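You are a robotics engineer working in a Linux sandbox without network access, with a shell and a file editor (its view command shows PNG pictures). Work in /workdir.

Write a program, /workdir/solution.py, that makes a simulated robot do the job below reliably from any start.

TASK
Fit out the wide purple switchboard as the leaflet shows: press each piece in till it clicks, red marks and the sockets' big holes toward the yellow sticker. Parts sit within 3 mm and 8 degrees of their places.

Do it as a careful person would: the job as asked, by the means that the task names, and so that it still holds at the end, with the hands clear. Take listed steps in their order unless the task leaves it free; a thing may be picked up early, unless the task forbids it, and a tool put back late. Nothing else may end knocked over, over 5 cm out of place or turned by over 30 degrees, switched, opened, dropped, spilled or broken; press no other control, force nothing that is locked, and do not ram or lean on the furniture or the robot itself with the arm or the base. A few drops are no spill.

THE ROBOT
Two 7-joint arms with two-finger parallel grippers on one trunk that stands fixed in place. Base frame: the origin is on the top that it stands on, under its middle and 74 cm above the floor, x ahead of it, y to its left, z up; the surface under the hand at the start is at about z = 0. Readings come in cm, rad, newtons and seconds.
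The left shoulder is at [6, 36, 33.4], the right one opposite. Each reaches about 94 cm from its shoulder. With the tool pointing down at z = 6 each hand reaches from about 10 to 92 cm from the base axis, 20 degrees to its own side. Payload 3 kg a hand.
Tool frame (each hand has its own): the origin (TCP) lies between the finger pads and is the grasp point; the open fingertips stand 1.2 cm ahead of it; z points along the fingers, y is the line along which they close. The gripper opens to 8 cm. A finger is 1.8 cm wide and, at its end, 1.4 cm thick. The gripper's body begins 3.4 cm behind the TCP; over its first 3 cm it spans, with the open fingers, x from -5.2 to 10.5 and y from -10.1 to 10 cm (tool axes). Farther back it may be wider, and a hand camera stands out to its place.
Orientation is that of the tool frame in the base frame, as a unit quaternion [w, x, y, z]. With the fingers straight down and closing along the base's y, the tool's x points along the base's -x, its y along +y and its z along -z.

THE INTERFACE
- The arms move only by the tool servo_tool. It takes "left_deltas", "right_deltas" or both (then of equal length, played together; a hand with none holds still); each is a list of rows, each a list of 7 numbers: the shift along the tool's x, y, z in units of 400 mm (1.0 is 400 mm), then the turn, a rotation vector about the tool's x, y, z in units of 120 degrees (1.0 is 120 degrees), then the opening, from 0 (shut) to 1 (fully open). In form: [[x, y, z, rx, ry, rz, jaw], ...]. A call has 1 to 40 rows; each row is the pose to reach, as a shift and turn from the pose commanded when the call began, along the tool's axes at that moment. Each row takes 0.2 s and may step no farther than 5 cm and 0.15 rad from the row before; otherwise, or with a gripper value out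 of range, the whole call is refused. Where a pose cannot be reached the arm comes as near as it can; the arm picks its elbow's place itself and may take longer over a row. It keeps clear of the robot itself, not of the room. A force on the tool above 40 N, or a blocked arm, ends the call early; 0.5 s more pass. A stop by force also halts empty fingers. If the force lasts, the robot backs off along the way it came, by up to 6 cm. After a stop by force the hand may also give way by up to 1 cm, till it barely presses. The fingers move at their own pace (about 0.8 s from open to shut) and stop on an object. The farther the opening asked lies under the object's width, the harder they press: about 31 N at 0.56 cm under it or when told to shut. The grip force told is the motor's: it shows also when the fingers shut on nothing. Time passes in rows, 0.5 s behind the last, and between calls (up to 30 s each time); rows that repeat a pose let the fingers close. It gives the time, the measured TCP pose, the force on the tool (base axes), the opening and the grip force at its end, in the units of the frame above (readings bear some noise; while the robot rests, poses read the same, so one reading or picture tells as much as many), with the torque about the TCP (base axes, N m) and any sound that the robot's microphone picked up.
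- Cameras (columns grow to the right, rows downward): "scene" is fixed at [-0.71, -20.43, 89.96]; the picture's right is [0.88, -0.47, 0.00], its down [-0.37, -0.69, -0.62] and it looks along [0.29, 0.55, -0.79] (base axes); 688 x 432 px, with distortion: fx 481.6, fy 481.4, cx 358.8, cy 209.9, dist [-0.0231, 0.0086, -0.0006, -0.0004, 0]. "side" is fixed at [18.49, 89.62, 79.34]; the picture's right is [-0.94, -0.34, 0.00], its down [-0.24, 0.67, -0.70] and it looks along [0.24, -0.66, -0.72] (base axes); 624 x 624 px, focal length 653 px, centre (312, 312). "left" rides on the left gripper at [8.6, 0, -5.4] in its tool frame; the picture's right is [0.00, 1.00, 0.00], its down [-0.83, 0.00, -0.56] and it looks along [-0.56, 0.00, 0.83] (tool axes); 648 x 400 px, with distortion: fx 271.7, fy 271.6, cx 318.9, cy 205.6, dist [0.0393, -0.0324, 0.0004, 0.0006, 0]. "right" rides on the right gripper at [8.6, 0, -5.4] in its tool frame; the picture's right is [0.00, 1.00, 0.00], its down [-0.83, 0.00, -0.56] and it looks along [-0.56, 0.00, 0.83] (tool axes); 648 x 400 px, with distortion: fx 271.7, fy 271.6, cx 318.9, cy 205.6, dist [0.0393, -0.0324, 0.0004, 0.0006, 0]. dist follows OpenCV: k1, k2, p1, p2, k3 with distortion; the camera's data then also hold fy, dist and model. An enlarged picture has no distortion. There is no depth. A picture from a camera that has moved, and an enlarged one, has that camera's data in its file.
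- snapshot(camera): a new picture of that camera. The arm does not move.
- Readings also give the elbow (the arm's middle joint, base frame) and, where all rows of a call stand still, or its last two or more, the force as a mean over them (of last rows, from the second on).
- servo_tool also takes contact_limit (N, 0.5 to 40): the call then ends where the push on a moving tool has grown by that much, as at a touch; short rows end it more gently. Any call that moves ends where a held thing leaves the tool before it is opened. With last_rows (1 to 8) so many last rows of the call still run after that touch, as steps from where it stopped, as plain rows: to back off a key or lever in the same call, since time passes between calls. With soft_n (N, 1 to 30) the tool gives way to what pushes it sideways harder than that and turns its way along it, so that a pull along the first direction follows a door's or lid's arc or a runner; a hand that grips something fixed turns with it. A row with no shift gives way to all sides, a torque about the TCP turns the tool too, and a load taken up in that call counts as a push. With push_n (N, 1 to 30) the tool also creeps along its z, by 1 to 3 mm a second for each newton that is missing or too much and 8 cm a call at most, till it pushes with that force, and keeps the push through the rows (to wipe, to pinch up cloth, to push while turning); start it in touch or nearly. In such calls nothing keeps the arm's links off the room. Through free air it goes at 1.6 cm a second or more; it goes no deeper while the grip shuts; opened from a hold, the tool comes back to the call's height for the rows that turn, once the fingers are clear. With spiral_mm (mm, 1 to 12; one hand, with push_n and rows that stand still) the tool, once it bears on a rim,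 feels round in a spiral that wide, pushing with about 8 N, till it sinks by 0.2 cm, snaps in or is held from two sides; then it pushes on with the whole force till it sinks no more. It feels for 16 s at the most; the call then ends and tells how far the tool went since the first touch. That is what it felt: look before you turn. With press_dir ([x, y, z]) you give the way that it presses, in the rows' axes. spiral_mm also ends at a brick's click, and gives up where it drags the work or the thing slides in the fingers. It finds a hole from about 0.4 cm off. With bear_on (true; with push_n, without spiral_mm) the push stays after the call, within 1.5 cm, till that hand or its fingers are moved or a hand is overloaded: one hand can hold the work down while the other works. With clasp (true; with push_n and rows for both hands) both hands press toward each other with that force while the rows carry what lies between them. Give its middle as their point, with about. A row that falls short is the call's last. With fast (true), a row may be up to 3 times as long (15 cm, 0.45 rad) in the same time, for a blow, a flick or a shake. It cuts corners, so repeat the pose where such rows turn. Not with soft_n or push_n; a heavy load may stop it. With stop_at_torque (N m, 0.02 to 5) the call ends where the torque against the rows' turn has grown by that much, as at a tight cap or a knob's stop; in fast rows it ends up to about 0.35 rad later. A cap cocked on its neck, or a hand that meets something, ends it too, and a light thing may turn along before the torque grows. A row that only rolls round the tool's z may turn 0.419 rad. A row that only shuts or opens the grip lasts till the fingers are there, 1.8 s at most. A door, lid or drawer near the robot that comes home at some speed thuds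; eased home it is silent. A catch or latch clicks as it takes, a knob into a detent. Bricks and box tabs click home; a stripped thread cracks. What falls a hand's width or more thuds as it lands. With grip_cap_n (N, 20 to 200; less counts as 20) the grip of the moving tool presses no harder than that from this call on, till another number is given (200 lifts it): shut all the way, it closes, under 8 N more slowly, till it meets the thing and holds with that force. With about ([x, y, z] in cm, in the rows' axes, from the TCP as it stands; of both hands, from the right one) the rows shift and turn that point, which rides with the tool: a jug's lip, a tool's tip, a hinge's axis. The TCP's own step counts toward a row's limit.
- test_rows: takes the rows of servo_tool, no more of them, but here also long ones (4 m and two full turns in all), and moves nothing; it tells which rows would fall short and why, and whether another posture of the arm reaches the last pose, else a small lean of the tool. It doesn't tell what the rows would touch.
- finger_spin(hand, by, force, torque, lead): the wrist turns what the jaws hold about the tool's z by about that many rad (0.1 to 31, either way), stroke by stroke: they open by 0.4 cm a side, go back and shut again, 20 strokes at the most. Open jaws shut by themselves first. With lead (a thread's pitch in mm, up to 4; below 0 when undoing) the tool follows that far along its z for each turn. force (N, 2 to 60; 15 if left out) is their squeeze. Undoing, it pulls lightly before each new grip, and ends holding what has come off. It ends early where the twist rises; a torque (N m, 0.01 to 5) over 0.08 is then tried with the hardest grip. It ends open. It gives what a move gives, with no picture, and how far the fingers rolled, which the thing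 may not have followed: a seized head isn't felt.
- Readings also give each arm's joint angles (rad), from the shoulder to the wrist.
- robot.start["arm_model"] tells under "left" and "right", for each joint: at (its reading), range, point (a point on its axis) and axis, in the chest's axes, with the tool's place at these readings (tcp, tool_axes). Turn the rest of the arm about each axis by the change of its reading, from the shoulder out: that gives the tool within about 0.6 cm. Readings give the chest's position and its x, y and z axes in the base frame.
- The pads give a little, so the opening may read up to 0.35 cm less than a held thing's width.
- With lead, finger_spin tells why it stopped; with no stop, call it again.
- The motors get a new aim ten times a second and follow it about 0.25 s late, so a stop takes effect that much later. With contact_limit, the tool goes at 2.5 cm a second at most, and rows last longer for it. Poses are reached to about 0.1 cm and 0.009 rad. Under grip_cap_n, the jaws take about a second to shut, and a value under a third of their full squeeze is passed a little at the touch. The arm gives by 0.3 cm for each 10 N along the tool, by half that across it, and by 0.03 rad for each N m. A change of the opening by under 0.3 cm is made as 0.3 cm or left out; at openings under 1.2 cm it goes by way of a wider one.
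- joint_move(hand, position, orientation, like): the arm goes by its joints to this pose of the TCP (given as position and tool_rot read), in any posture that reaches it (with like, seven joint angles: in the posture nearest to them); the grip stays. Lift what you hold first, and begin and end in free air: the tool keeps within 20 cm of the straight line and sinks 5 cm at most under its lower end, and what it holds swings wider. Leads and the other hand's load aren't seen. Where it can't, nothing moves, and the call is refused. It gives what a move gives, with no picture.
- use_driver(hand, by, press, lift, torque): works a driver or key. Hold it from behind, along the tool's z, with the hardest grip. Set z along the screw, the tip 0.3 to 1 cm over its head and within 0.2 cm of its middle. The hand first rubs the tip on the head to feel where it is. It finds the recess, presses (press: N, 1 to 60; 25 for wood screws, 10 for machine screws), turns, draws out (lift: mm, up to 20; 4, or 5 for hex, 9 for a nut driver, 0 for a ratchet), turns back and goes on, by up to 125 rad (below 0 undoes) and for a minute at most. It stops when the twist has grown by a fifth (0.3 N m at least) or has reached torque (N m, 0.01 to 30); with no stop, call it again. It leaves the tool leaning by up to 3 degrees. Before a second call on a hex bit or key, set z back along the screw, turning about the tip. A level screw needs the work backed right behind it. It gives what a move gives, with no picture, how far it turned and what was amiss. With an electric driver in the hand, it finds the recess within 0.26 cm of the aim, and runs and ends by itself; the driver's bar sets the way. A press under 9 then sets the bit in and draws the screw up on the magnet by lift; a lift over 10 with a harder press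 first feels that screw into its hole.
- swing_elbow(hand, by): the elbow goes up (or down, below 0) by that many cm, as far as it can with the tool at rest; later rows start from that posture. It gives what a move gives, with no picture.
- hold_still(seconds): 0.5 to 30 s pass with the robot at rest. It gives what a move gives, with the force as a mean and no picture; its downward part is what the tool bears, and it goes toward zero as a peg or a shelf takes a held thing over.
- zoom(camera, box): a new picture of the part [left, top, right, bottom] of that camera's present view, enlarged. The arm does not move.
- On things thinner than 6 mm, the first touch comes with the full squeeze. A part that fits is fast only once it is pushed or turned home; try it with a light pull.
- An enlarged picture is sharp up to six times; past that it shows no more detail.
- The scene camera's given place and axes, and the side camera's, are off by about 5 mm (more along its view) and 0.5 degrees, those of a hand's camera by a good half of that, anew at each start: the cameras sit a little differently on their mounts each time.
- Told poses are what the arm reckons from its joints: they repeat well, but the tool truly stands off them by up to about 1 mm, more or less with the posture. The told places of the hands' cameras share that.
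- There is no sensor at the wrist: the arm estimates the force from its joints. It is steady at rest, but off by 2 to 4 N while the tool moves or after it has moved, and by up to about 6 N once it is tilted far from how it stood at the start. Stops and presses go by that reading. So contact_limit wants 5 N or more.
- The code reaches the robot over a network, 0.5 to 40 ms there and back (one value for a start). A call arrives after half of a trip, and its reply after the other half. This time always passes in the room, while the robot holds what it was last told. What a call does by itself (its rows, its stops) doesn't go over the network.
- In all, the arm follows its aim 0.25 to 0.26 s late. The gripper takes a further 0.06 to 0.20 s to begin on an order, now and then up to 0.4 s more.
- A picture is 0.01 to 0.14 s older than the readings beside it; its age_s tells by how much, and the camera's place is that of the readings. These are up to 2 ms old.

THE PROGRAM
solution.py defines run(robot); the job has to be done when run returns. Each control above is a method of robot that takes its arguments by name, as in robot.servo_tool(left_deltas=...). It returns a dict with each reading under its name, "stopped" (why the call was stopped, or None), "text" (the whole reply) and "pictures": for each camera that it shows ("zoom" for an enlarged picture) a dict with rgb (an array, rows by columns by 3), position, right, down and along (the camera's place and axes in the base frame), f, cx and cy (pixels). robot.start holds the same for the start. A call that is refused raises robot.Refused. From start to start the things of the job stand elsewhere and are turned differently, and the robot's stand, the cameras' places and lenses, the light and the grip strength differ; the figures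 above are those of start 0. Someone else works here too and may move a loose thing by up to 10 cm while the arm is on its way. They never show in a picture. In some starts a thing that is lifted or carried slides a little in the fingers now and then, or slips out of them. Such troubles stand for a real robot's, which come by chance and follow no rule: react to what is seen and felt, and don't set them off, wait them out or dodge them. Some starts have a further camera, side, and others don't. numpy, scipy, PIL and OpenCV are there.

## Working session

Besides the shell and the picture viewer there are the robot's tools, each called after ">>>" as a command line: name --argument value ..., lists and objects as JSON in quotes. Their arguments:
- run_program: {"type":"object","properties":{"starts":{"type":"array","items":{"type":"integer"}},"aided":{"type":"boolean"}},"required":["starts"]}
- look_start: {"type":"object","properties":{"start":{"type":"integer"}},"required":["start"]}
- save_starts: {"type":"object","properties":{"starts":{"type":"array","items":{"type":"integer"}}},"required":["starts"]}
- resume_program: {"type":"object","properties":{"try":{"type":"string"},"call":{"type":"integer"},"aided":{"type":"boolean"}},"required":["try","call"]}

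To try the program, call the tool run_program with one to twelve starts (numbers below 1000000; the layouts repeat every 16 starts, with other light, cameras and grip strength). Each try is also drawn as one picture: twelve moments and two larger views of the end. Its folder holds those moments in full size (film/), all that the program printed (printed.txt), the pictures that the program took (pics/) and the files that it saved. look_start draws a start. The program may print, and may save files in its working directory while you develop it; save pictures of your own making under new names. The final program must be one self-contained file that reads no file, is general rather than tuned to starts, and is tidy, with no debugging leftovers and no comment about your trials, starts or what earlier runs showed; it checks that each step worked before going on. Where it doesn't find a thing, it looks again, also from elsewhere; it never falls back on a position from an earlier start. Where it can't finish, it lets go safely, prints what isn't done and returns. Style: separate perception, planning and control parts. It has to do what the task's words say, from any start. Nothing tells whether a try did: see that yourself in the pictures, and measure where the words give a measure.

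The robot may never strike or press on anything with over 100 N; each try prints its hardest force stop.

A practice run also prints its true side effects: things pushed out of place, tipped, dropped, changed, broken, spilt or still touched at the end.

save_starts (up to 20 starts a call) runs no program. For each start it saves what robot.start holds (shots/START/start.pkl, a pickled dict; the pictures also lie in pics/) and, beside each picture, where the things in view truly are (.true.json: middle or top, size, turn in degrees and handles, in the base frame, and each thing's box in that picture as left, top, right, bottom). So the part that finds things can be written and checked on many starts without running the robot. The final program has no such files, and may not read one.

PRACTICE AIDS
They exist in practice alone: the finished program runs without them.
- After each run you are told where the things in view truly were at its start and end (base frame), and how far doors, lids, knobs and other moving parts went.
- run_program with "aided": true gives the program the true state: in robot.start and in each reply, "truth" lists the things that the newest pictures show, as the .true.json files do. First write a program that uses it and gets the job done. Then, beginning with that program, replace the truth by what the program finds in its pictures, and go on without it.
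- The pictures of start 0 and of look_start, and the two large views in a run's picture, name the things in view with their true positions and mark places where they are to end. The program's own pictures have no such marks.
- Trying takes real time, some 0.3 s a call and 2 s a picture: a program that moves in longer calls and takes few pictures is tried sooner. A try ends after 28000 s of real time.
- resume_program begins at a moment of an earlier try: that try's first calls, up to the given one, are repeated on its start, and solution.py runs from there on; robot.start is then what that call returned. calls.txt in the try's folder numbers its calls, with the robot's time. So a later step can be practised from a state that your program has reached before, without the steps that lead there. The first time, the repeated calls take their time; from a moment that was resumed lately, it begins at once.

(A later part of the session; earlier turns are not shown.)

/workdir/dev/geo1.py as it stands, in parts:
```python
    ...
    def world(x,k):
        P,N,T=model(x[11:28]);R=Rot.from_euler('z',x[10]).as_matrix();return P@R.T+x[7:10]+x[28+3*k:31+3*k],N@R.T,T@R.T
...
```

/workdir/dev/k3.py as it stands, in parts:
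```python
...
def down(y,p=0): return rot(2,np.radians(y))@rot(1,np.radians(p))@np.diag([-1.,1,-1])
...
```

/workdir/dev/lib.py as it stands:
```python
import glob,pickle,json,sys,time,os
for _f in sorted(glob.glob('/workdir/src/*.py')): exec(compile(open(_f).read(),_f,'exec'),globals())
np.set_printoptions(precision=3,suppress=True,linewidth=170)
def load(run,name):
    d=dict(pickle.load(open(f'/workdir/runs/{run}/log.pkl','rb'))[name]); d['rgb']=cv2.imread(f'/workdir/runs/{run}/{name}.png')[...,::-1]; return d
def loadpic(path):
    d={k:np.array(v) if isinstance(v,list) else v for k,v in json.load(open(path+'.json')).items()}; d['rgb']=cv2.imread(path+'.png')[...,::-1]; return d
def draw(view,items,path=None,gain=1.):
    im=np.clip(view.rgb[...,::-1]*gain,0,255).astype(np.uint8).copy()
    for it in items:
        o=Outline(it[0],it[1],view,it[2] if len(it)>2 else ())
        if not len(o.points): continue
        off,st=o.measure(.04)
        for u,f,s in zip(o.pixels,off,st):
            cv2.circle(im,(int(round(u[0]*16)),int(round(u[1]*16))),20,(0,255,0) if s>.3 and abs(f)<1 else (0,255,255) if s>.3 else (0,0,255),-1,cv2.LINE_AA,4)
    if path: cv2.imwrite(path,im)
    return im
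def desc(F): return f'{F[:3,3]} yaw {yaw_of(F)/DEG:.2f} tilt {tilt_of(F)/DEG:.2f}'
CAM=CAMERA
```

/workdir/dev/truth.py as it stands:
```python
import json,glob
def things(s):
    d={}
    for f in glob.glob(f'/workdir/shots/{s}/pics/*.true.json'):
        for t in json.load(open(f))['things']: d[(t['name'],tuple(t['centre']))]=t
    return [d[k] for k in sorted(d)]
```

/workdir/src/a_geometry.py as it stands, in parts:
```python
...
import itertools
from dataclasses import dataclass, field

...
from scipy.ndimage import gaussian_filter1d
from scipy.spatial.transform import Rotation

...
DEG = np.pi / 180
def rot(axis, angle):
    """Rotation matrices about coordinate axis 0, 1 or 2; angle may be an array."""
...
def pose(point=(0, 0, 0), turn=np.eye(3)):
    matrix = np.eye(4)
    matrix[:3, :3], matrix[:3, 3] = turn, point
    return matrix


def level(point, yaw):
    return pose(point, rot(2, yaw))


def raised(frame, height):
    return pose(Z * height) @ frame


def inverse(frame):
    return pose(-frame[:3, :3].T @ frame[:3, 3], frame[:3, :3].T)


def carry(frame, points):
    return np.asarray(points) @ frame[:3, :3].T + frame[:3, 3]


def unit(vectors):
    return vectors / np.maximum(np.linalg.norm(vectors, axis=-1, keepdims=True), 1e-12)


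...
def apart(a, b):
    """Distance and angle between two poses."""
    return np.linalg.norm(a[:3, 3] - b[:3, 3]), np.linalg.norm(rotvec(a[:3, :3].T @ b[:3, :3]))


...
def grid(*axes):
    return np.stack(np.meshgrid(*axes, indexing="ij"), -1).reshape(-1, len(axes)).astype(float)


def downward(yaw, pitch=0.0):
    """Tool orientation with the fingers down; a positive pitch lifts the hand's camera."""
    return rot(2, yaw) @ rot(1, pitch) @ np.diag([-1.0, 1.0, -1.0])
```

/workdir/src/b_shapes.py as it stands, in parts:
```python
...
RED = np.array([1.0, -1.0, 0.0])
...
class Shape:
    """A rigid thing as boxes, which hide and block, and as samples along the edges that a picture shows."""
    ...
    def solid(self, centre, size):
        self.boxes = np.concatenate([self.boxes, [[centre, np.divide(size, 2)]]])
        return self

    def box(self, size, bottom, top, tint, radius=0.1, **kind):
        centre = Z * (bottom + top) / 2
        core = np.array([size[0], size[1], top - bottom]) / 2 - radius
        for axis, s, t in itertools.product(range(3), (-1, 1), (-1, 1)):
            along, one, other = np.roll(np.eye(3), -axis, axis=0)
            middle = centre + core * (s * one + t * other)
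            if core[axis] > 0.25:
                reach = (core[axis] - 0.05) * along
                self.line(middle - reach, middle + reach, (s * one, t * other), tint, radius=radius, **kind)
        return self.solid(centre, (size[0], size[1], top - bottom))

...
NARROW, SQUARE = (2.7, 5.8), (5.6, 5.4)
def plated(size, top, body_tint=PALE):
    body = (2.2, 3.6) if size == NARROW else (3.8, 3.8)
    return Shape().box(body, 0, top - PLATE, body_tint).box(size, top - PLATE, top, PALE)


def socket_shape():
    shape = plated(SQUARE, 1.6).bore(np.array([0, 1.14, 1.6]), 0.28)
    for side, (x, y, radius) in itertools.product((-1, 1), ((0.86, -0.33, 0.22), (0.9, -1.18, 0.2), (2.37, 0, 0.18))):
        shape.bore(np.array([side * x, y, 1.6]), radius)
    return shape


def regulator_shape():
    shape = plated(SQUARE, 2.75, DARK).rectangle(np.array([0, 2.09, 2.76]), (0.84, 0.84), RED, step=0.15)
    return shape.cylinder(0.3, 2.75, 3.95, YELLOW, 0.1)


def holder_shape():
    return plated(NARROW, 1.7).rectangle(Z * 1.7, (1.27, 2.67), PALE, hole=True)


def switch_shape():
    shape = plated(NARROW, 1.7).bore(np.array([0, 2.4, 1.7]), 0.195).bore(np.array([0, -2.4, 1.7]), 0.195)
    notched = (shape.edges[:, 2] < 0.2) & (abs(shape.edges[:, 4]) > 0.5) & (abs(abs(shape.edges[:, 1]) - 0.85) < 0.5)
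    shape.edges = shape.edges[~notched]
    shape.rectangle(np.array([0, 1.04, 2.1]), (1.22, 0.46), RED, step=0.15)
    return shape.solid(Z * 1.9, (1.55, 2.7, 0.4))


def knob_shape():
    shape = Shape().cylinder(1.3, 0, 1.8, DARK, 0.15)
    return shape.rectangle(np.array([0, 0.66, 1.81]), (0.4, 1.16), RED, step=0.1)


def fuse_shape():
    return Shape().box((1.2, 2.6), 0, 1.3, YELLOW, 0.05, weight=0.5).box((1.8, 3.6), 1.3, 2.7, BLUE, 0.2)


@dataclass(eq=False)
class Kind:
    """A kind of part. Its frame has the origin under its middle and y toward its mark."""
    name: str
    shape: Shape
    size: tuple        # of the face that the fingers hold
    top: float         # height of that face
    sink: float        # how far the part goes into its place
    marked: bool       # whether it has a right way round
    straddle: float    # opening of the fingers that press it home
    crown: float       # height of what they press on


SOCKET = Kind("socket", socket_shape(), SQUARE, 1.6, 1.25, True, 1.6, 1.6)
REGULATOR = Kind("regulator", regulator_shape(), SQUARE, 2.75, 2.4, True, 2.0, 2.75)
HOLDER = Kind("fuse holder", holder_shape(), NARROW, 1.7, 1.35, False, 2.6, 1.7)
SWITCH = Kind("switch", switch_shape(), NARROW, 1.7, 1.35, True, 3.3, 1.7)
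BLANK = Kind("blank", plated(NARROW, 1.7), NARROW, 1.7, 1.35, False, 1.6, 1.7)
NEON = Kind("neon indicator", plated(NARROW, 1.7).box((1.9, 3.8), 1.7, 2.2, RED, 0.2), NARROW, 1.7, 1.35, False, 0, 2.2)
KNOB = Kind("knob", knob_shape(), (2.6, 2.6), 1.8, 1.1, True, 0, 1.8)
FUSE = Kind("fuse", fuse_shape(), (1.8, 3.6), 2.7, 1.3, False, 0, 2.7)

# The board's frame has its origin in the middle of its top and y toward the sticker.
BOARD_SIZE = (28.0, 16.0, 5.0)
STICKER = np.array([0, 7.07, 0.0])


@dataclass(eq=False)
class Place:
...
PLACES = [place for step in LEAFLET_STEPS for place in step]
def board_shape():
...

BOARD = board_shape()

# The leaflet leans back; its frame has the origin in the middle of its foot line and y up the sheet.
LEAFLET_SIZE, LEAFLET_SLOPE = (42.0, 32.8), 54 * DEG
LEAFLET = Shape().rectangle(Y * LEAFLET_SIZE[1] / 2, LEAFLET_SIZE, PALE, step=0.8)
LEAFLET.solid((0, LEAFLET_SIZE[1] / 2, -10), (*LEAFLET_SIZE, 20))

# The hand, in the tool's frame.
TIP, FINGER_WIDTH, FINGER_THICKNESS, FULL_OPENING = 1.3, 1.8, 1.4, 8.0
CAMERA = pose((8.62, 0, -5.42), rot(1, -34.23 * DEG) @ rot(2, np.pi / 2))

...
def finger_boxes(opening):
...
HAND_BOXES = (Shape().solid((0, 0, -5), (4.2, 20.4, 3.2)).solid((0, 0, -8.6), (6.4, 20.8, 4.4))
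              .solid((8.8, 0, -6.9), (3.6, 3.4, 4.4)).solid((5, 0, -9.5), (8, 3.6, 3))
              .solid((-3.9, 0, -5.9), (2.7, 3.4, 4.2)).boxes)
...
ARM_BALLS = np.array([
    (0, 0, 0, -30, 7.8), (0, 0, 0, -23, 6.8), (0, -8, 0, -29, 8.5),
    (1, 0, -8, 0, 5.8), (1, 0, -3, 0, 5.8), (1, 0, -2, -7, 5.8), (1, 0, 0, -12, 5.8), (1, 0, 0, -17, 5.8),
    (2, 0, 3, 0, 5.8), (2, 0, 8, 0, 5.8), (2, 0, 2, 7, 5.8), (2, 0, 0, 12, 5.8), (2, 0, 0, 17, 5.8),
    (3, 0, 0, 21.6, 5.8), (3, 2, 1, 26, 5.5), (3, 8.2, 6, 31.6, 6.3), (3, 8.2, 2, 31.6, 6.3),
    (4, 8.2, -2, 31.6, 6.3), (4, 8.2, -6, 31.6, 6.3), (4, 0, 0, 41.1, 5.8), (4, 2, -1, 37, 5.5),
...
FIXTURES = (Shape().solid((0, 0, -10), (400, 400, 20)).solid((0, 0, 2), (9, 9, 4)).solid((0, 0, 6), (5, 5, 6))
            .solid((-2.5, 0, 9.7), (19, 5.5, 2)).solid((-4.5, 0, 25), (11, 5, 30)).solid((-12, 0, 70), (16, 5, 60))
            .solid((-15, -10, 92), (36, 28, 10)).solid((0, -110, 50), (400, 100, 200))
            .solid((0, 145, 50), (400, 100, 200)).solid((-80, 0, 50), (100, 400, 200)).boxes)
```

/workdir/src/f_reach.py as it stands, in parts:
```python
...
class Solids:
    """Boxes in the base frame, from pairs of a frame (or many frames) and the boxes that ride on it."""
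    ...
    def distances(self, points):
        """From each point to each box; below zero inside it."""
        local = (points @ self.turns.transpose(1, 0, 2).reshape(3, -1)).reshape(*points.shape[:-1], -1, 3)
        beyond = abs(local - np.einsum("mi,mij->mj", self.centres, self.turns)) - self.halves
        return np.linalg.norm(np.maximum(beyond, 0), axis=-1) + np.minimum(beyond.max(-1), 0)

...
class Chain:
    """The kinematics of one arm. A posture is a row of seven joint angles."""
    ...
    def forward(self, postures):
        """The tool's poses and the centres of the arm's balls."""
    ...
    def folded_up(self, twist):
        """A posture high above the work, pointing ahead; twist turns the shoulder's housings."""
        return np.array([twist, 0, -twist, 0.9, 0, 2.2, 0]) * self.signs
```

```bash
cd /workdir; python3 - <<'E'
p='src/b_shapes.py'; s=open(p).read()
a=s.index("@dataclass(eq=False)\nclass Kind"); b=s.index("# The board's frame has")
s=s[:a]+'''@dataclass(eq=False)
class Kind:
    """A kind of part. Its frame has the origin under its middle and y toward its mark."""
    name: str
    shape: Shape
    size: tuple        # of the face that the fingers hold
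    top: float         # height of that face
    sink: float        # how far the part goes into its place
    marked: bool       # whether it has a right way round
    straddle: float    # opening of the fingers that press it home
    crown: float       # height of what they press on
    grip: float        # height of the point that is held

    def bounds(self, frame, margin=0.0):
        x, y = np.divide(self.size, 2) + margin
        return carry(frame, grid((-x, x), (-y, y), (0, self.crown)))


SOCKET = Kind("socket", socket_shape(), SQUARE, 1.6, 1.25, True, 1.6, 1.6, 1.42)
REGULATOR = Kind("regulator", regulator_shape(), SQUARE, 2.75, 2.4, True, 2.0, 2.75, 2.57)
HOLDER = Kind("fuse holder", holder_shape(), NARROW, 1.7, 1.35, False, 2.6, 1.7, 1.52)
SWITCH = Kind("switch", switch_shape(), NARROW, 1.7, 1.35, True, 3.4, 1.7, 1.52)
BLANK = Kind("blank", plated(NARROW, 1.7), NARROW, 1.7, 1.35, False, 1.6, 1.7, 1.52)
NEON = Kind("neon indicator", neon_shape(), NARROW, 1.7, 1.35, False, 0, 2.2, 1.52)
KNOB = Kind("knob", knob_shape(), (2.6, 2.6), 1.8, 1.1, True, 0, 1.8, 1.35)
FUSE = Kind("fuse", fuse_shape(), (1.8, 3.6), 2.7, 1.3, False, 0, 2.7, 2.25)

'''+s[b:]
s=s.replace('''def knob_shape():''','''def neon_shape():
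    return plated(NARROW, 1.7).box((1.9, 3.8), 1.7, 2.2, RED, 0.2)


def knob_shape():''')
s=s.replace('''    def box(self, size,''','''    def add(self, other, shift):
        edges = other.edges.copy()
        edges[:, :3] += shift
        edges[:, -1] += len(self.boxes)
        self.edges = np.vstack([self.edges, edges])
        self.boxes = np.concatenate([self.boxes, other.boxes + [shift, (0, 0, 0)]])
        return self

    def box(self, size,''')
s=s.replace('''BOARD = board_shape()
''','''BOARD = board_shape()


def assembly(places):
    """The board with these places filled."""
    shape = Shape().add(BOARD, (0, 0, 0))
    for place in places:
        shape.add(place.kind.shape, place.point)
    return shape
''')
open(p,'w').write(s)
E
cat > src/e_world.py <<'E'


@dataclass(eq=False)
class Part:
    kind: Kind
    frame: np.ndarray
    score: float = 1.0


@dataclass
class World:
    """What the program knows of the room."""
    board: np.ndarray = None
    leaflets: list = field(default_factory=list)
    loose: list = field(default_factory=list)
    fitted: list = field(default_factory=list)
    clutter: np.ndarray = field(default_factory=lambda: np.zeros((0, 3)))

    def large_things(self):
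        things = [(leaflet, LEAFLET.boxes) for leaflet in self.leaflets]
        return things + ([(self.board, assembly(self.fitted).boxes)] if self.board is not None else [])

    def small_things(self, without=None):
        return [(part.frame, part.kind.shape.boxes) for part in self.loose if part is not without]
E
cat > src/g_plan.py <<'E'


OTHER = {"left": "right", "right": "left"}
HOLD_DEPTH = 0.55      # how far ahead of the TCP the held point lies
TRAVEL_HEIGHT = 14.0
PLAY = 1.2             # by how much the open fingers are wider than the part
UNSEEN = Shape().solid((120, 0, 14), (200, 400, 28)).solid((117, 0, 50), (100, 400, 200)).boxes


class Room:
    """Tells how freely one arm moves while the other stands still."""

    def __init__(self, chains, name, idle_posture, world, without=None):
        self.chain = chains[name]
        self.other = chains[OTHER[name]].forward(idle_posture)[1][0]
        large = [(np.eye(4), FIXTURES)] + world.large_things()
        if world.leaflets:
            wall = max(carry(leaflet, Y * LEAFLET_SIZE[1])[0] for leaflet in world.leaflets)
            large.append((pose(X * wall), Shape().solid((50, 0, 50), (100, 400, 200)).boxes))
        else:
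            large.append((np.eye(4), UNSEEN))
        self.other_hand = (chains[OTHER[name]].forward(idle_posture)[0], HAND_BOXES)
        self.large = Solids(large + [self.other_hand])
        self.all = Solids(large + [self.other_hand] + world.small_things(without))
        self.clutter = world.clutter

    def hand_gap(self, tools, boxes):
        return Solids([(tools, boxes)]).gap(self.all)

    def arm_gap(self, postures):
        """For each posture the least room of the links, and that between the hand and the robot."""
        tools, balls = self.chain.forward(postures)
        link, radius = self.chain.link, ARM_BALLS[:, 4]
        gaps = [(self.large.distances(balls[:, link > 2]).min(-1) - radius[link > 2]).min(-1)]
        other = np.broadcast_to(self.other, balls.shape)
        for mine, those, theirs in ((link > 2, other, link >= 0), (link > 4, balls, link < 3)):
            between = np.linalg.norm(balls[:, mine, None] - those[:, None, theirs], axis=-1)
            gaps.append((between - radius[mine, None] - radius[theirs]).min((1, 2)))
            local = (those[:, theirs] - tools[:, None, :3, 3]) @ tools[:, :3, :3]
            gaps.append((Solids([(np.eye(4), HAND_BOXES)]).distances(local).min(-1) - radius[theirs]).min(-1))
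        return np.min(gaps, axis=0)

    def best_posture(self, tools, near):
        """A posture for the first pose from which the arm can go on to the others, and its cost."""
        postures = np.array([self.chain.postures(tool) for tool in tools])
        slack = self.chain.slack(postures).min(0)
        if slack.max() < 0.05:
            return None, np.inf
        postures, slack = postures[:, slack >= 0.05], slack[slack >= 0.05]
        gap = np.min([self.arm_gap(row) for row in postures], axis=0)
        cost = (4 * np.maximum(0.4 - slack, 0) + 0.5 * np.maximum(5 - gap, 0) + 0.25 * abs(postures[0] - near).max(1)
                + 0.25 * (postures[-1][:, [2, 4]] ** 2).sum(1) + abs(postures[0] - postures[-1]).max(1))
        cost[(gap < 0.8) | (abs(postures[0] - postures[-1]).max(1) > 1.2)] = np.inf
        return postures[0, cost.argmin()], cost.min()

    def free_between(self, start, goal, boxes, hand_margin, arm_margin):
        steps = np.linspace(start, goal, int(abs(goal - start).max() / 0.06) + 2)
        tools = self.chain.forward(steps)[0]
        points = tools[:, :3, 3]
        way = unit(points[-1] - points[0])
        along = np.clip((points - points[0]) @ way, 0, np.linalg.norm(points[-1] - points[0]))
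        return (np.linalg.norm(points - points[0] - along[:, None] * way, axis=1).max() < 18
                and points[:, 2].min() > points[[0, -1], 2].min() - 4
                and self.hand_gap(tools, boxes) >= hand_margin and self.arm_gap(steps).min() >= arm_margin)

    def paths(self, start, goal, boxes):
        """Lists of postures that lead to the goal along straight joint moves, the short ones first."""
        hand_margin = min(2.5, self.hand_gap(self.chain.forward([start, goal])[0], boxes) - 0.3)
        arm_margin = min(2.5, self.arm_gap([start, goal]).min() - 0.3)
        random = np.random.default_rng(0)
        vias = start + random.uniform(0.1, 0.9, (400, 1)) * (goal - start)
        vias += random.normal(size=vias.shape) * random.uniform(0.05, 0.7, (400, 1))
        vias = vias[self.chain.slack(vias) > 0.06]
        vias = vias[self.arm_gap(vias) > arm_margin + 1]
        vias = sorted(vias, key=lambda via: np.linalg.norm(via - start) + np.linalg.norm(via - goal))
        for path in [[goal]] + [[via, goal] for via in vias]:
            if all(self.free_between(a, b, boxes, hand_margin, arm_margin) for a, b in zip([start] + path, path)):
                yield path


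@dataclass(eq=False)
class Grasp:
    hold: np.ndarray    # the part's pose in the tool's frame
    width: float
    fits: bool          # whether the part can be set into its place with it
    cost: float


def grasps_of(kind):
    grasps = []
    for pitch, yaw in itertools.product((0, 15, -15, 30, -30, 45), range(0, 360, 30 if kind is KNOB else 90)):
        tool = pose(Z * kind.grip, downward(yaw * DEG, pitch * DEG)) @ pose(-Z * HOLD_DEPTH)
        lengthwise = yaw % 180 == 0
        fits = pitch == 0 and (lengthwise or kind.size != NARROW)
        grasps.append(Grasp(inverse(tool), kind.size[lengthwise], fits, abs(pitch) / 20))
    return grasps


GRASPS = {place.kind: grasps_of(place.kind) for place in PLACES}


def hand_boxes(opening, kind=None, hold=None):
    """The hand as boxes, with one round the part if it holds one."""
    boxes = [HAND_BOXES, finger_boxes(opening)]
    if kind is not None:
        corners = kind.bounds(hold)
        boxes.append([[(corners.max(0) + corners.min(0)) / 2, np.ptp(corners, axis=0) / 2]])
    return np.concatenate(boxes)


def entry_depth(kind):
    """How far the fingers set the part into its place before they let go."""
    return 0.3 if kind.size in (NARROW, SQUARE) else 0.6


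@dataclass
class Stop:
    """A pose to work at, and the posture above it from which the hand comes down."""
    tool: np.ndarray
    above: np.ndarray
    posture: np.ndarray
    cost: float


@dataclass
class Transfer:
    """One part brought by one hand to a target: its place, or a spot from which it is easier to take."""
    name: str
    part: Part
    grasp: Grasp
    idle: np.ndarray
    pick: Stop
    target: np.ndarray = None
    drop: Stop = None
    place: Place = None

    @property
    def cost(self):
        return self.grasp.cost + self.pick.cost + (self.drop.cost if self.drop else 0)


class Planner:
    """Chooses hand, grasp and postures. It avoids what has failed before."""

    def __init__(self, start, world):
        self.chains = {name: Chain(start, name) for name in OTHER}
        self.world = world
        self.failures = []

    def idle_posture(self, name, point=None):
        """Where the arm waits while the other works at the point: its shoulder's housings turned aside."""
        chain = self.chains[name]
        if point is None or np.linalg.norm((point - chain.shoulder)[:2]) > 30:
            point = np.array([45.0, 5, 0])
        return chain.folded_up(np.clip(np.arctan2(*(point - chain.shoulder)[1::-1]), -2, 2))

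    def room(self, name, idle, without=None):
        return Room(self.chains, name, idle, self.world, without)

    def stop(self, name, room, tool, opening, near, margin=0.2):
        above = raised(tool, TRAVEL_HEIGHT - tool[2, 3])
        boxes = hand_boxes(opening)
        gap = room.hand_gap([raised(tool, rise) for rise in (0, 1.5, 4, 8)] + [above], boxes)
        if gap < margin:
            return None
        posture, cost = room.best_posture([above, tool], near)
        if cost == np.inf:
            return None
        if len(room.clutter):
            nearest = Solids([(tool, boxes)]).distances(room.clutter).min()
            cost += 2.5 * np.clip(1.5 - nearest, 0, 1.5)
        cost += 4 * sum(failed == name and apart(where, tool)[0] < 3 and apart(where, tool)[1] < 0.2
                        for failed, where in self.failures)
        return Stop(tool, above, posture, cost + 3 * max(0.6 - gap, 0))

    def picks(self, part, postures, grasps):
        """The ways to take the part with these grasps."""
        for name in self.chains:
            idle = self.idle_posture(OTHER[name], part.frame[:3, 3])
            room = self.room(name, idle, part)
            for grasp in grasps:
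                stop = self.stop(name, room, part.frame @ inverse(grasp.hold), grasp.width + PLAY, postures[name])
                if stop:
                    yield Transfer(name, part, grasp, idle, stop)

    def direct(self, part, place, postures):
        """The ways to take the part and set it into the place."""
        kind = part.kind
        for pick in self.picks(part, postures, [grasp for grasp in GRASPS[kind] if grasp.fits]):
            room = self.room(pick.name, pick.idle, part)
            for half_turns in range(1 if kind.marked else 2):
                target = level(place.point, np.pi * half_turns)
                tool = self.world.board @ raised(target, kind.sink - entry_depth(kind)) @ inverse(pick.grasp.hold)
                stop = self.stop(pick.name, room, tool, pick.grasp.width + 0.6, pick.pick.posture, margin=0)
                if stop:
                    yield replace(pick, target=target, drop=stop, place=place)

    def free_spots(self, part):
        """Bare spots on the top between the arms, the roomy and handy ones first."""
        spots = grid(np.arange(18, 46, 3), np.arange(-24, 42, 3), [1.0])
        things = Solids(self.world.large_things() + self.world.small_things(part))
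        room = things.distances(spots).min(-1)
        if len(self.world.clutter):
            room = np.minimum(room, cdist(spots[:, :2], self.world.clutter[:, :2]).min(1))
        cost = 0.5 * np.maximum(8 - room, 0) + np.linalg.norm(spots[:, :2] - (30, 5), axis=1) / 15
        chosen = []
        for spot in spots[np.argsort(cost)][room[np.argsort(cost)] > 4.2]:
            if all(np.linalg.norm(spot - other) > 5 for other in chosen):
                chosen.append(spot)
        return [spot * (1, 1, 0) for spot in chosen]

    def put_down(self, pick, frame):
        """The transfer that sets the part down on the top, if the hand can."""
        room = self.room(pick.name, pick.idle, pick.part)
        stop = self.stop(pick.name, room, frame @ inverse(pick.grasp.hold), pick.grasp.width + PLAY, pick.pick.posture)
        return stop and replace(pick, target=frame, drop=stop)

    def by_way_of_the_top(self, part, place, postures):
        """The best way to move the part to a spot from which it can go to its place, and the cost of both legs."""
        picks = sorted(self.picks(part, postures, GRASPS[part.kind]), key=lambda pick: pick.cost)[:6]
        best, least, lying = None, np.inf, part.frame
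        for count, spot in enumerate(self.free_spots(part) if picks else []):
            if count >= 2 and best or count >= 10:
                break
            for yaw in np.arange(8) * np.pi / 4:
                part.frame = level(spot, yaw)
                onward = min((way.cost for way in self.direct(part, place, postures)), default=np.inf)
                for pick in picks:
                    way = pick.cost + onward < least and self.put_down(pick, part.frame)
                    if way and way.cost + onward < least:
                        best, least = way, way.cost + onward
        part.frame = lying
        return best, least

    def transfer(self, place, postures, working):
        """The next transfer toward filling the place; working is the hand that moved last."""
        parts = [part for part in self.world.loose if part.kind is place.kind]
        ways = [(way, way.cost + (way.name != working)) for part in parts for way in self.direct(part, place, postures)]
        if min((cost for _, cost in ways), default=np.inf) > 7:
            ways += [self.by_way_of_the_top(part, place, postures) for part in parts]
        return min(ways, key=lambda entry: entry[1], default=(None,))[0]
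E
sed -i 's/^from dataclasses import dataclass, field/from dataclasses import dataclass, field, replace/; s/^from scipy.spatial.transform import Rotation/from scipy.spatial.distance import cdist\nfrom scipy.spatial.transform import Rotation/' src/a_geometry.py
cat >> dev/lib.py <<'E'
from truth import things
NAMES={'blue fuse':FUSE,'clip-in blank':BLANK,'clip-in socket':SOCKET,'clip-in switch':SWITCH,'fan regulator':REGULATOR,'fuse holder':HOLDER,'neon indicator':NEON,'regulator knob':KNOB}
def start_of(s): return pickle.load(open(f'/workdir/shots/{s}/start.pkl','rb'))
def leaflet_at(x,y,yaw): return level((x,y,0),yaw*DEG)@pose(-Y*9.65,rot(0,LEAFLET_SLOPE))
def true_world(s):
    w=World()
    for t in things(s):
        c=t['centre']
        if t['name'] in NAMES: w.loose.append(Part(NAMES[t['name']],level((*c[:2],0),t['yaw']*DEG)))
        elif t['name']=='wide purple switchboard': w.board=level((*c[:2],5),t['yaw']*DEG)
        elif t['name']=='switchboard leaflet': w.leaflets=[leaflet_at(*c[:2],t['yaw']),leaflet_at(c[0],c[1]-60,-90)]
    if not w.leaflets: w.leaflets=[leaflet_at(56.9,9.5,-90),leaflet_at(56.9,-50.5,-90)]
    return w
E
cd dev; cat > t7.py <<'E'
from lib import *
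for s in map(int,sys.argv[1:]):
    w=true_world(s); d=start_of(s); P=Planner(d,w); q={h:P.idle_posture(h) for h in OTHER}; working='right'; t0=time.time(); out=[]
    for pl in PLACES:
        for k in range(3):
            if not any(p.kind is pl.kind for p in w.loose): out.append(f'{pl.kind.name[:6]}:unknown'); w.fitted.append(pl); break
            tr=P.transfer(pl,q,working)
            if tr is None: out.append(f'{pl.kind.name[:6]}:FAIL{[p.frame[:2,3] for p in w.loose if p.kind is pl.kind]}'); w.fitted.append(pl); break
            room=P.room(tr.name,tr.idle,tr.part); n=[len(next(room.paths(a,b,hand_boxes(8)),[])) for a,b in((q[tr.name],tr.pick.posture),(tr.pick.posture,tr.drop.posture))]
            out.append(f"{pl.kind.name[:6]}:{tr.name[0]}{tr.cost:.1f}"+('' if n==[1,1] else str(n))+('' if tr.place else f' STAGE{tr.part.frame[:2,3]}p{tr.grasp.cost*20:.0f}'))
            working=tr.name; q={tr.name:tr.drop.posture,OTHER[tr.name]:tr.idle}
            if tr.place: w.loose.remove(tr.part); w.fitted.append(pl); break
            tr.part.frame=tr.target
    print(s,round(time.time()-t0),'s',' '.join(out))
E
python3 t7.py 0 1 2 3 4 5 6 7 > /tmp/a & python3 t7.py 8 9 10 11 12 13 14 15 >/tmp/b; wait; cat /tmp/a /tmp/b
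```

```text
0 14 s socket:r2.3[2, 1] socket:r3.2[1, 2] regula:r2.7[2, 2] fuse h:r1.9 switch:r4.9 switch:r5.6[2, 1] switch:l5.8[2, 2] switch:l4.5[1, 2] STAGE[34.8 48.4]p15 switch:r3.3[2, 1] switch:r5.6[2, 1] STAGE[21.5 39.4]p30 switch:r3.4 blank:l5.0[2, 2] neon i:r2.9[2, 1] knob:r1.0 fuse:r1.0
1 15 s socket:l3.3[2, 2] socket:l2.9[2, 2] regula:l1.0 fuse h:l3.4[1, 2] switch:r2.3[2, 1] switch:r2.9[2, 2] switch:r3.8 switch:l3.5[2, 2] STAGE[38.2 39.4]p15 switch:l3.6[1, 2] switch:r3.9[2, 2] STAGE[16.5 18.2]p15 switch:l4.0[2, 2] blank:l4.3[2, 0] STAGE[55.1 32.8]p30 blank:l2.5 neon i:r4.3[0, 2] knob:r2.1 fuse:r3.4[2, 2]
2 62 s socket:l5.2[2, 1] socket:FAIL[array([22.1, 35.4])] regula:r1.3 fuse h:r2.1 STAGE[14.  21.3]p0 fuse h:l3.7[2, 2] switch:l8.2[1, 2] switch:l2.6[2, 1] STAGE[47.8 39.9]p15 switch:r2.8[2, 1] switch:l2.3[2, 1] STAGE[44.  54.4]p0 switch:r2.7[2, 1] switch:l5.7[2, 2] STAGE[17.2 59.2]p30 switch:r2.5[2, 1] switch:l6.6[2, 2] STAGE[21.5 52.8]p45 switch:r2.9[2, 1] blank:l5.2[2, 2] neon i:r2.1[2, 1] STAGE[17.4  9.3]p0 neon i:r0.7 STAGE[30.  0.]p0 neon i:r0.7 STAGE[30.  0.]p0 knob:r2.2 fuse:FAIL[array([24.6, 47.5])]
3 15 s socket:r2.6[2, 2] socket:l2.9[2, 2] regula:l1.5 fuse h:r3.4[2, 2] STAGE[12.7  1. ]p15 fuse h:r2.1 switch:r2.6 switch:r2.7 switch:r3.7 switch:r1.6 STAGE[39.6 32.5]p0 switch:r3.1 switch:r2.7 STAGE[20.  26.9]p0 switch:r3.0 blank:l1.7[2, 2] STAGE[54.3 42.6]p0 blank:l3.2 neon i:r4.5[2, 2] knob:r1.4 fuse:r1.9
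4 11 s socket:l3.7[2, 2] socket:l3.7[2, 2] regula:l0.9[2, 1] fuse h:l3.6[1, 2] switch:r2.4[2, 1] switch:r4.0[2, 2] switch:r5.4 switch:l4.4[2, 2] switch:r7.8[2, 1] STAGE[ 3.2 23.2]p15 switch:l3.7[2, 2] blank:r3.4[2, 2] neon i:r3.9[2, 1] knob:r2.1[2, 2] fuse:l4.5[2, 2] STAGE[20.2  1.9]p15 fuse:l3.0[1, 2]
5 35 s socket:r4.2[2, 2] socket:l3.4[2, 2] regula:r1.2[2, 1] fuse h:r1.3 switch:r2.8 switch:l2.2[2, 1] STAGE[44.6 46.5]p15 switch:r4.0[2, 2] switch:l5.0[2, 2] STAGE[38.  38.2]p15 switch:l4.8[1, 2] switch:r5.3[2, 2] STAGE[29.9 41.2]p15 switch:r3.6[2, 2] switch:l6.9[2, 2] STAGE[22.1 43.9]p45 switch:l4.2[1, 2] blank:l3.7[1, 2] STAGE[37.8 44.7]p15 blank:l3.6[1, 2] neon i:r2.9[2, 1] knob:r1.9[1, 2] fuse:r3.9[2, 1] STAGE[15.4 27.3]p15 fuse:r2.0[2, 1]
6 44 s socket:r1.7[2, 1] socket:r2.0 regula:r1.5 fuse h:r2.6[2, 2] switch:l2.5[2, 2] STAGE[59.8 52.1]p15 switch:r3.3[2, 1] switch:r2.7[1, 2] STAGE[10.5 22.4]p0 switch:r2.7 switch:l4.1[2, 1] STAGE[42.2 45.7]p0 switch:r2.5[2, 1] switch:l5.9[2, 2] STAGE[20.8 54. ]p45 switch:r2.5[2, 1] switch:l8.6[2, 2] STAGE[16.2 46.5]p45 switch:r3.3[2, 1] blank:r2.6 STAGE[21.  30.3]p0 blank:r2.8 neon i:r3.7[2, 2] STAGE[11.1  4.6]p15 neon i:r2.8 knob:r1.1 fuse:r1.0
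7 16 s socket:r4.0[2, 2] socket:l3.1[2, 2] regula:l1.0 fuse h:r1.4[2, 1] switch:r2.7 switch:r2.9 switch:r2.2 STAGE[42.1 32.5]p0 switch:r3.6 switch:r2.1 STAGE[28.3 32.9]p0 switch:r3.6 switch:l6.1[2, 2] STAGE[25.1 42. ]p45 switch:l3.7[1, 2] blank:l4.9 neon i:l3.0 STAGE[20.3 -1.1]p0 neon i:r4.5[2, 2] knob:l0.9[2, 1] fuse:r1.1
8 6 s socket:r4.2[2, 2] socket:r4.5[2, 1] regula:r1.6[2, 1] fuse h:r3.2[2, 1] switch:r2.9[1, 2] switch:r3.1[2, 1] switch:r4.5 switch:l4.8[2, 2] switch:r7.3[2, 2] STAGE[21.2 39.1]p15 switch:r3.9[2, 2] blank:r2.6 neon i:r2.3 knob:r1.6 fuse:l3.1[2, 2]
9 8 s socket:l1.8[2, 1] socket:FAIL[array([38. , -8.3])] regula:l0.6 fuse h:r2.7[2, 2] switch:r2.8 switch:r3.5 switch:r4.5 switch:l3.2[2, 1] switch:r3.4[2, 2] STAGE[25.2 -1.2]p0 switch:r2.8 blank:r3.5[2, 1] neon i:l5.6[2, 2] STAGE[ 6.7 -7.4]p30 neon i:r2.9[2, 1] knob:l1.4[2, 1] fuse:l2.1[1, 2]
10 32 s socket:r2.4[2, 1] socket:l3.7[2, 2] regula:l2.3[2, 2] fuse h:r2.6[2, 2] switch:r2.5 STAGE[19.6 29.2]p0 switch:r3.0 switch:l3.3[2, 2] STAGE[38.3 52.1]p15 switch:r2.6[2, 1] switch:l4.4[2, 2] STAGE[39.8 44.5]p15 switch:r2.6[2, 1] switch:l6.6[2, 1] STAGE[32.2 45.6]p15 switch:r2.5[2, 1] switch:l7.8[2, 2] STAGE[17.3 47.7]p45 switch:r3.5[2, 1] blank:l4.5[1, 2] neon i:l2.7[2, 2] STAGE[ 15.5 -10.5]p0 neon i:r2.7[2, 1] knob:r1.1 fuse:r2.9[2, 2]
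11 7 s socket:l3.0[2, 2] socket:l2.9[2, 2] regula:l1.8[1, 2] fuse h:l2.3[1, 2] switch:r2.7 switch:r2.9 switch:r4.0 switch:r4.8 switch:r3.1 STAGE[22.9 12.1]p0 switch:r3.8 blank:l4.0[2, 2] neon i:r5.5[2, 2] STAGE[9.5 4.7]p30 neon i:r3.5[2, 1] knob:l1.8[2, 1] fuse:r2.3[2, 1]
12 15 s socket:r2.8[2, 2] socket:l5.8[0, 1] regula:l1.3[2, 1] fuse h:l3.7[1, 2] switch:r3.2[2, 1] switch:r3.9 switch:r3.9[1, 2] switch:r5.2[2, 2] switch:l4.3[2, 0] STAGE[57.8 36.6]p30 switch:l4.0[1, 2] blank:r3.3[2, 1] neon i:l1.0[2, 1] STAGE[ 16.7 -16.2]p0 neon i:r3.7[2, 1] knob:l1.5[2, 1] fuse:r6.0[2, 1] STAGE[ 7.9 22.9]p15 fuse:l3.5[2, 2]
13 11 s socket:l5.2[2, 2] socket:FAIL[array([11.6, -0.6])] regula:l2.9[2, 1] STAGE[ 50.3 -13.8]p30 regula:l0.8 fuse h:l4.7[2, 2] switch:r2.5[2, 1] switch:r2.8 switch:r3.8[2, 2] switch:r3.8[2, 2] switch:l9.6[2, 1] STAGE[19.8 38. ]p45 switch:r3.4[2, 1] blank:r9.9[2, 2] STAGE[12.2 25. ]p45 blank:l3.5[2, 2] neon i:l6.9 knob:l1.2 fuse:l3.4[1, 2]
14 8 s socket:r4.0[2, 2] socket:l2.9[2, 2] regula:l1.2[2, 1] fuse h:r1.9[2, 1] switch:r2.1 switch:r3.0 switch:r4.0[2, 1] STAGE[24.1 36.7]p15 switch:r4.0[2, 2] switch:r3.9[1, 2] STAGE[17.9 27.9]p0 switch:r4.1[1, 2] switch:FAIL[array([57.1, 38. ])] blank:r3.5[1, 2] neon i:r4.8[2, 2] knob:l1.4[2, 1] fuse:r3.3[2, 2]
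15 21 s socket:r2.9 socket:r4.5[2, 2] regula:r1.1 fuse h:r2.8[2, 1] switch:r2.8[1, 2] switch:r3.5 switch:l3.2[2, 2] STAGE[53.9 41. ]p15 switch:r3.8[2, 2] switch:r3.2[1, 2] STAGE[13.7 22.7]p0 switch:r3.6[1, 2] switch:r3.6[2, 2] STAGE[23.8 38.4]p15 switch:r3.9[2, 2] blank:l5.0[2, 1] neon i:l3.2[2, 2] STAGE[ 12.9 -11. ]p15 neon i:r4.0[2, 2] knob:l1.0[2, 1] fuse:r1.0[2, 1]
```

```bash
cd /workdir/dev; cat > t8.py <<'E'
from lib import *
def why(P,name,tool,opening,part,pt=None):
    idle=P.idle_posture(OTHER[name],pt); room=P.room(name,idle,part); above=raised(tool,TRAVEL_HEIGHT-tool[2,3]); b=hand_boxes(opening)
    g=room.hand_gap([raised(tool,r) for r in(0,1.5,4,8)]+[above],b); o=f'hand {g:.2f}'
    Q=np.array([room.chain.postures(t) for t in(above,tool)]); sl=room.chain.slack(Q)
    for nm,k,ok in(('above',[0],sl[0]>.05),('at',[1],sl[1]>.05),('both',[0,1],sl.min(0)>.05)):
        o+=f' {nm} n={ok.sum()}'
        if ok.sum(): o+=f' gap {np.min([room.arm_gap(Q[i][ok]) for i in k],axis=0).max():.1f}'
    return o
def part(s,xy,pitches=(0,30)):
    w=true_world(s); P=Planner(start_of(s),w); p=min(w.loose,key=lambda p:np.linalg.norm(p.frame[:2,3]-xy)); print(s,p.kind.name,desc(p.frame),'board',desc(w.board))
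    for name in OTHER:
        for g in GRASPS[p.kind]:
            T=p.frame@inverse(g.hold)
            if round(g.cost*20) in pitches: print('  ',name,round(np.arctan2(-T[0,1],T[1,1])/DEG),T[:2,2].round(1),why(P,name,T,g.width+PLAY,p,p.frame[:3,3]))
def hole(s,i):
    w=true_world(s); P=Planner(start_of(s),w); pl=PLACES[i]; print(s,pl.kind.name,carry(w.board,pl.point))
    for name in OTHER:
        for g in GRASPS[pl.kind]:
            if g.fits:
                T=w.board@raised(pose(pl.point),pl.kind.sink-.3)@inverse(g.hold); print('  ',name,round(np.arctan2(-T[0,1],T[1,1])/DEG),why(P,name,T,g.width+.6,None))
if __name__=='__main__':
    hole(0,5); hole(2,10); part(0,(34.8,48.4),(0,)); part(9,(38,-8.3),(0,)); part(13,(11.6,-.6),(0,));part(14,(57.1,38),(0,));part(2,(22.1,35.4),(0,))
E
python3 t8.py
```

```text
0 switch [33.894 29.504  3.65 ]
   left -93 hand 0.47 above n=18 gap 5.1 at n=108 gap 10.7 both n=18 gap 5.1
   left 87 hand 0.47 above n=8 gap -1.1 at n=102 gap 10.7 both n=8 gap -2.6
   right -93 hand 0.47 above n=27 gap 12.0 at n=27 gap 10.7 both n=26 gap 10.7
   right 87 hand 0.47 above n=50 gap 12.0 at n=49 gap 10.7 both n=48 gap 10.7
2 neon indicator [32.5  45.3   3.65]
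   left -90 hand 0.47 above n=10 gap 4.6 at n=90 gap 10.7 both n=10 gap 4.6
   left 90 hand 0.47 above n=4 gap -3.0 at n=100 gap 10.7 both n=4 gap -3.3
   right -90 hand 0.47 above n=0 at n=0 both n=0
   right 90 hand 0.47 above n=0 at n=0 both n=0
0 switch [34.8 48.4  0. ] yaw -159.00 tilt 0.00 board [37.7 25.7  5. ] yaw -93.00 tilt 0.00
   left -159 [0. 0.] hand 0.47 above n=38 gap 7.5 at n=122 gap 8.9 both n=16 gap 7.5
   left -69 [0. 0.] hand 0.77 above n=64 gap 7.6 at n=121 gap 8.9 both n=29 gap 7.6
   left 21 [0. 0.] hand 0.47 above n=64 gap 7.5 at n=138 gap 8.9 both n=29 gap 7.5
   left 111 [0. 0.] hand 0.77 above n=42 gap 7.4 at n=123 gap 8.9 both n=18 gap 7.3
   right -159 [0. 0.] hand 0.47 above n=0 at n=0 both n=0
   right -69 [0. 0.] hand 0.77 above n=0 at n=0 both n=0
   right 21 [0. 0.] hand 0.47 above n=0 at n=0 both n=0
   right 111 [0. 0.] hand 0.77 above n=0 at n=0 both n=0
9 socket [38.  -8.3  0. ] yaw -90.00 tilt 0.00 board [40.8 10.9  5. ] yaw -88.00 tilt 0.00
   left -90 [0. 0.] hand -0.23 above n=64 gap 17.4 at n=57 gap 7.0 both n=53 gap 7.0
   left 0 [0. 0.] hand -0.64 above n=61 gap 17.4 at n=63 gap 7.0 both n=52 gap 7.0
   left 90 [0. 0.] hand -0.23 above n=35 gap 17.4 at n=36 gap 7.0 both n=32 gap 7.0
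   left 180 [0. 0.] hand -0.64 above n=61 gap 17.4 at n=63 gap 7.0 both n=52 gap 7.0
   right -90 [0. 0.] hand -0.23 above n=56 gap 12.0 at n=72 gap 7.0 both n=39 gap 7.0
   right 0 [0. 0.] hand -0.64 above n=91 gap 11.9 at n=88 gap 7.0 both n=57 gap 7.0
   right 90 [0. 0.] hand -0.23 above n=90 gap 11.9 at n=87 gap 7.0 both n=56 gap 7.0
   right 180 [0. 0.] hand -0.64 above n=91 gap 11.9 at n=88 gap 7.0 both n=57 gap 7.0
13 socket [11.6 -0.6  0. ] yaw 120.00 tilt 0.00 board [30.4 10.4  5. ] yaw -88.00 tilt 0.00
   left 120 [0. 0.] hand -2.33 above n=74 gap 5.4 at n=123 gap 2.0 both n=39 gap 2.0
   left -150 [0. 0.] hand -0.89 above n=75 gap 5.4 at n=117 gap 2.0 both n=41 gap 2.0
   left -60 [0. 0.] hand -2.33 above n=77 gap 5.4 at n=124 gap 2.0 both n=42 gap 2.0
   left 30 [0. 0.] hand -0.89 above n=41 gap 5.4 at n=114 gap 2.0 both n=22 gap 2.0
   right 120 [0. 0.] hand -2.33 above n=77 gap 5.4 at n=143 gap 2.0 both n=40 gap 2.0
   right -150 [0. 0.] hand -0.89 above n=78 gap 5.4 at n=141 gap 2.0 both n=41 gap 2.0
   right -60 [0. 0.] hand -2.33 above n=47 gap 5.4 at n=127 gap 2.0 both n=27 gap 2.0
   right 30 [0. 0.] hand -0.89 above n=77 gap 5.4 at n=143 gap 2.0 both n=40 gap 2.0
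14 switch [57.1 38.   0. ] yaw -105.00 tilt 0.00 board [31.5  9.5  5. ] yaw -90.00 tilt 0.00
   left -105 [0. 0.] hand -1.44 above n=79 gap 4.2 at n=70 gap 2.8 both n=66 gap 2.8
   left -15 [0. 0.] hand -3.37 above n=79 gap 4.2 at n=70 gap 2.8 both n=66 gap 2.8
   left 75 [0. 0.] hand -3.18 above n=75 gap 4.2 at n=62 gap 2.8 both n=62 gap 2.8
   left 165 [0. 0.] hand -3.37 above n=45 gap 4.2 at n=41 gap 2.8 both n=37 gap 2.8
   right -105 [0. 0.] hand -1.44 above n=0 at n=0 both n=0
   right -15 [0. 0.] hand -3.37 above n=0 at n=0 both n=0
   right 75 [0. 0.] hand -3.18 above n=0 at n=0 both n=0
   right 165 [0. 0.] hand -3.37 above n=0 at n=0 both n=0
2 socket [22.1 35.4  0. ] yaw -174.00 tilt 0.00 board [36.5 34.5  5. ] yaw -90.00 tilt 0.00
   left -174 [0. 0.] hand 0.67 above n=40 gap 1.5 at n=45 gap 3.2 both n=18 gap 1.2
   left -84 [0. 0.] hand 0.37 above n=20 gap -0.2 at n=33 gap -1.7 both n=8 gap -1.7
   left 6 [0. 0.] hand 0.67 above n=26 gap -0.4 at n=27 gap -1.5 both n=11 gap -1.5
   left 96 [0. 0.] hand 0.37 above n=38 gap -0.2 at n=45 gap -1.7 both n=17 gap -1.7
   right -174 [0. 0.] hand 0.67 above n=47 gap 0.9 at n=41 gap 3.2 both n=41 gap 0.4
   right -84 [0. 0.] hand 0.37 above n=25 gap -0.2 at n=24 gap -1.7 both n=24 gap -1.7
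   right 6 [0. 0.] hand 0.67 above n=49 gap -0.4 at n=41 gap -1.5 both n=41 gap -1.5
   right 96 [0. 0.] hand 0.37 above n=44 gap -0.2 at n=42 gap -1.7 both n=42 gap -1.7
```

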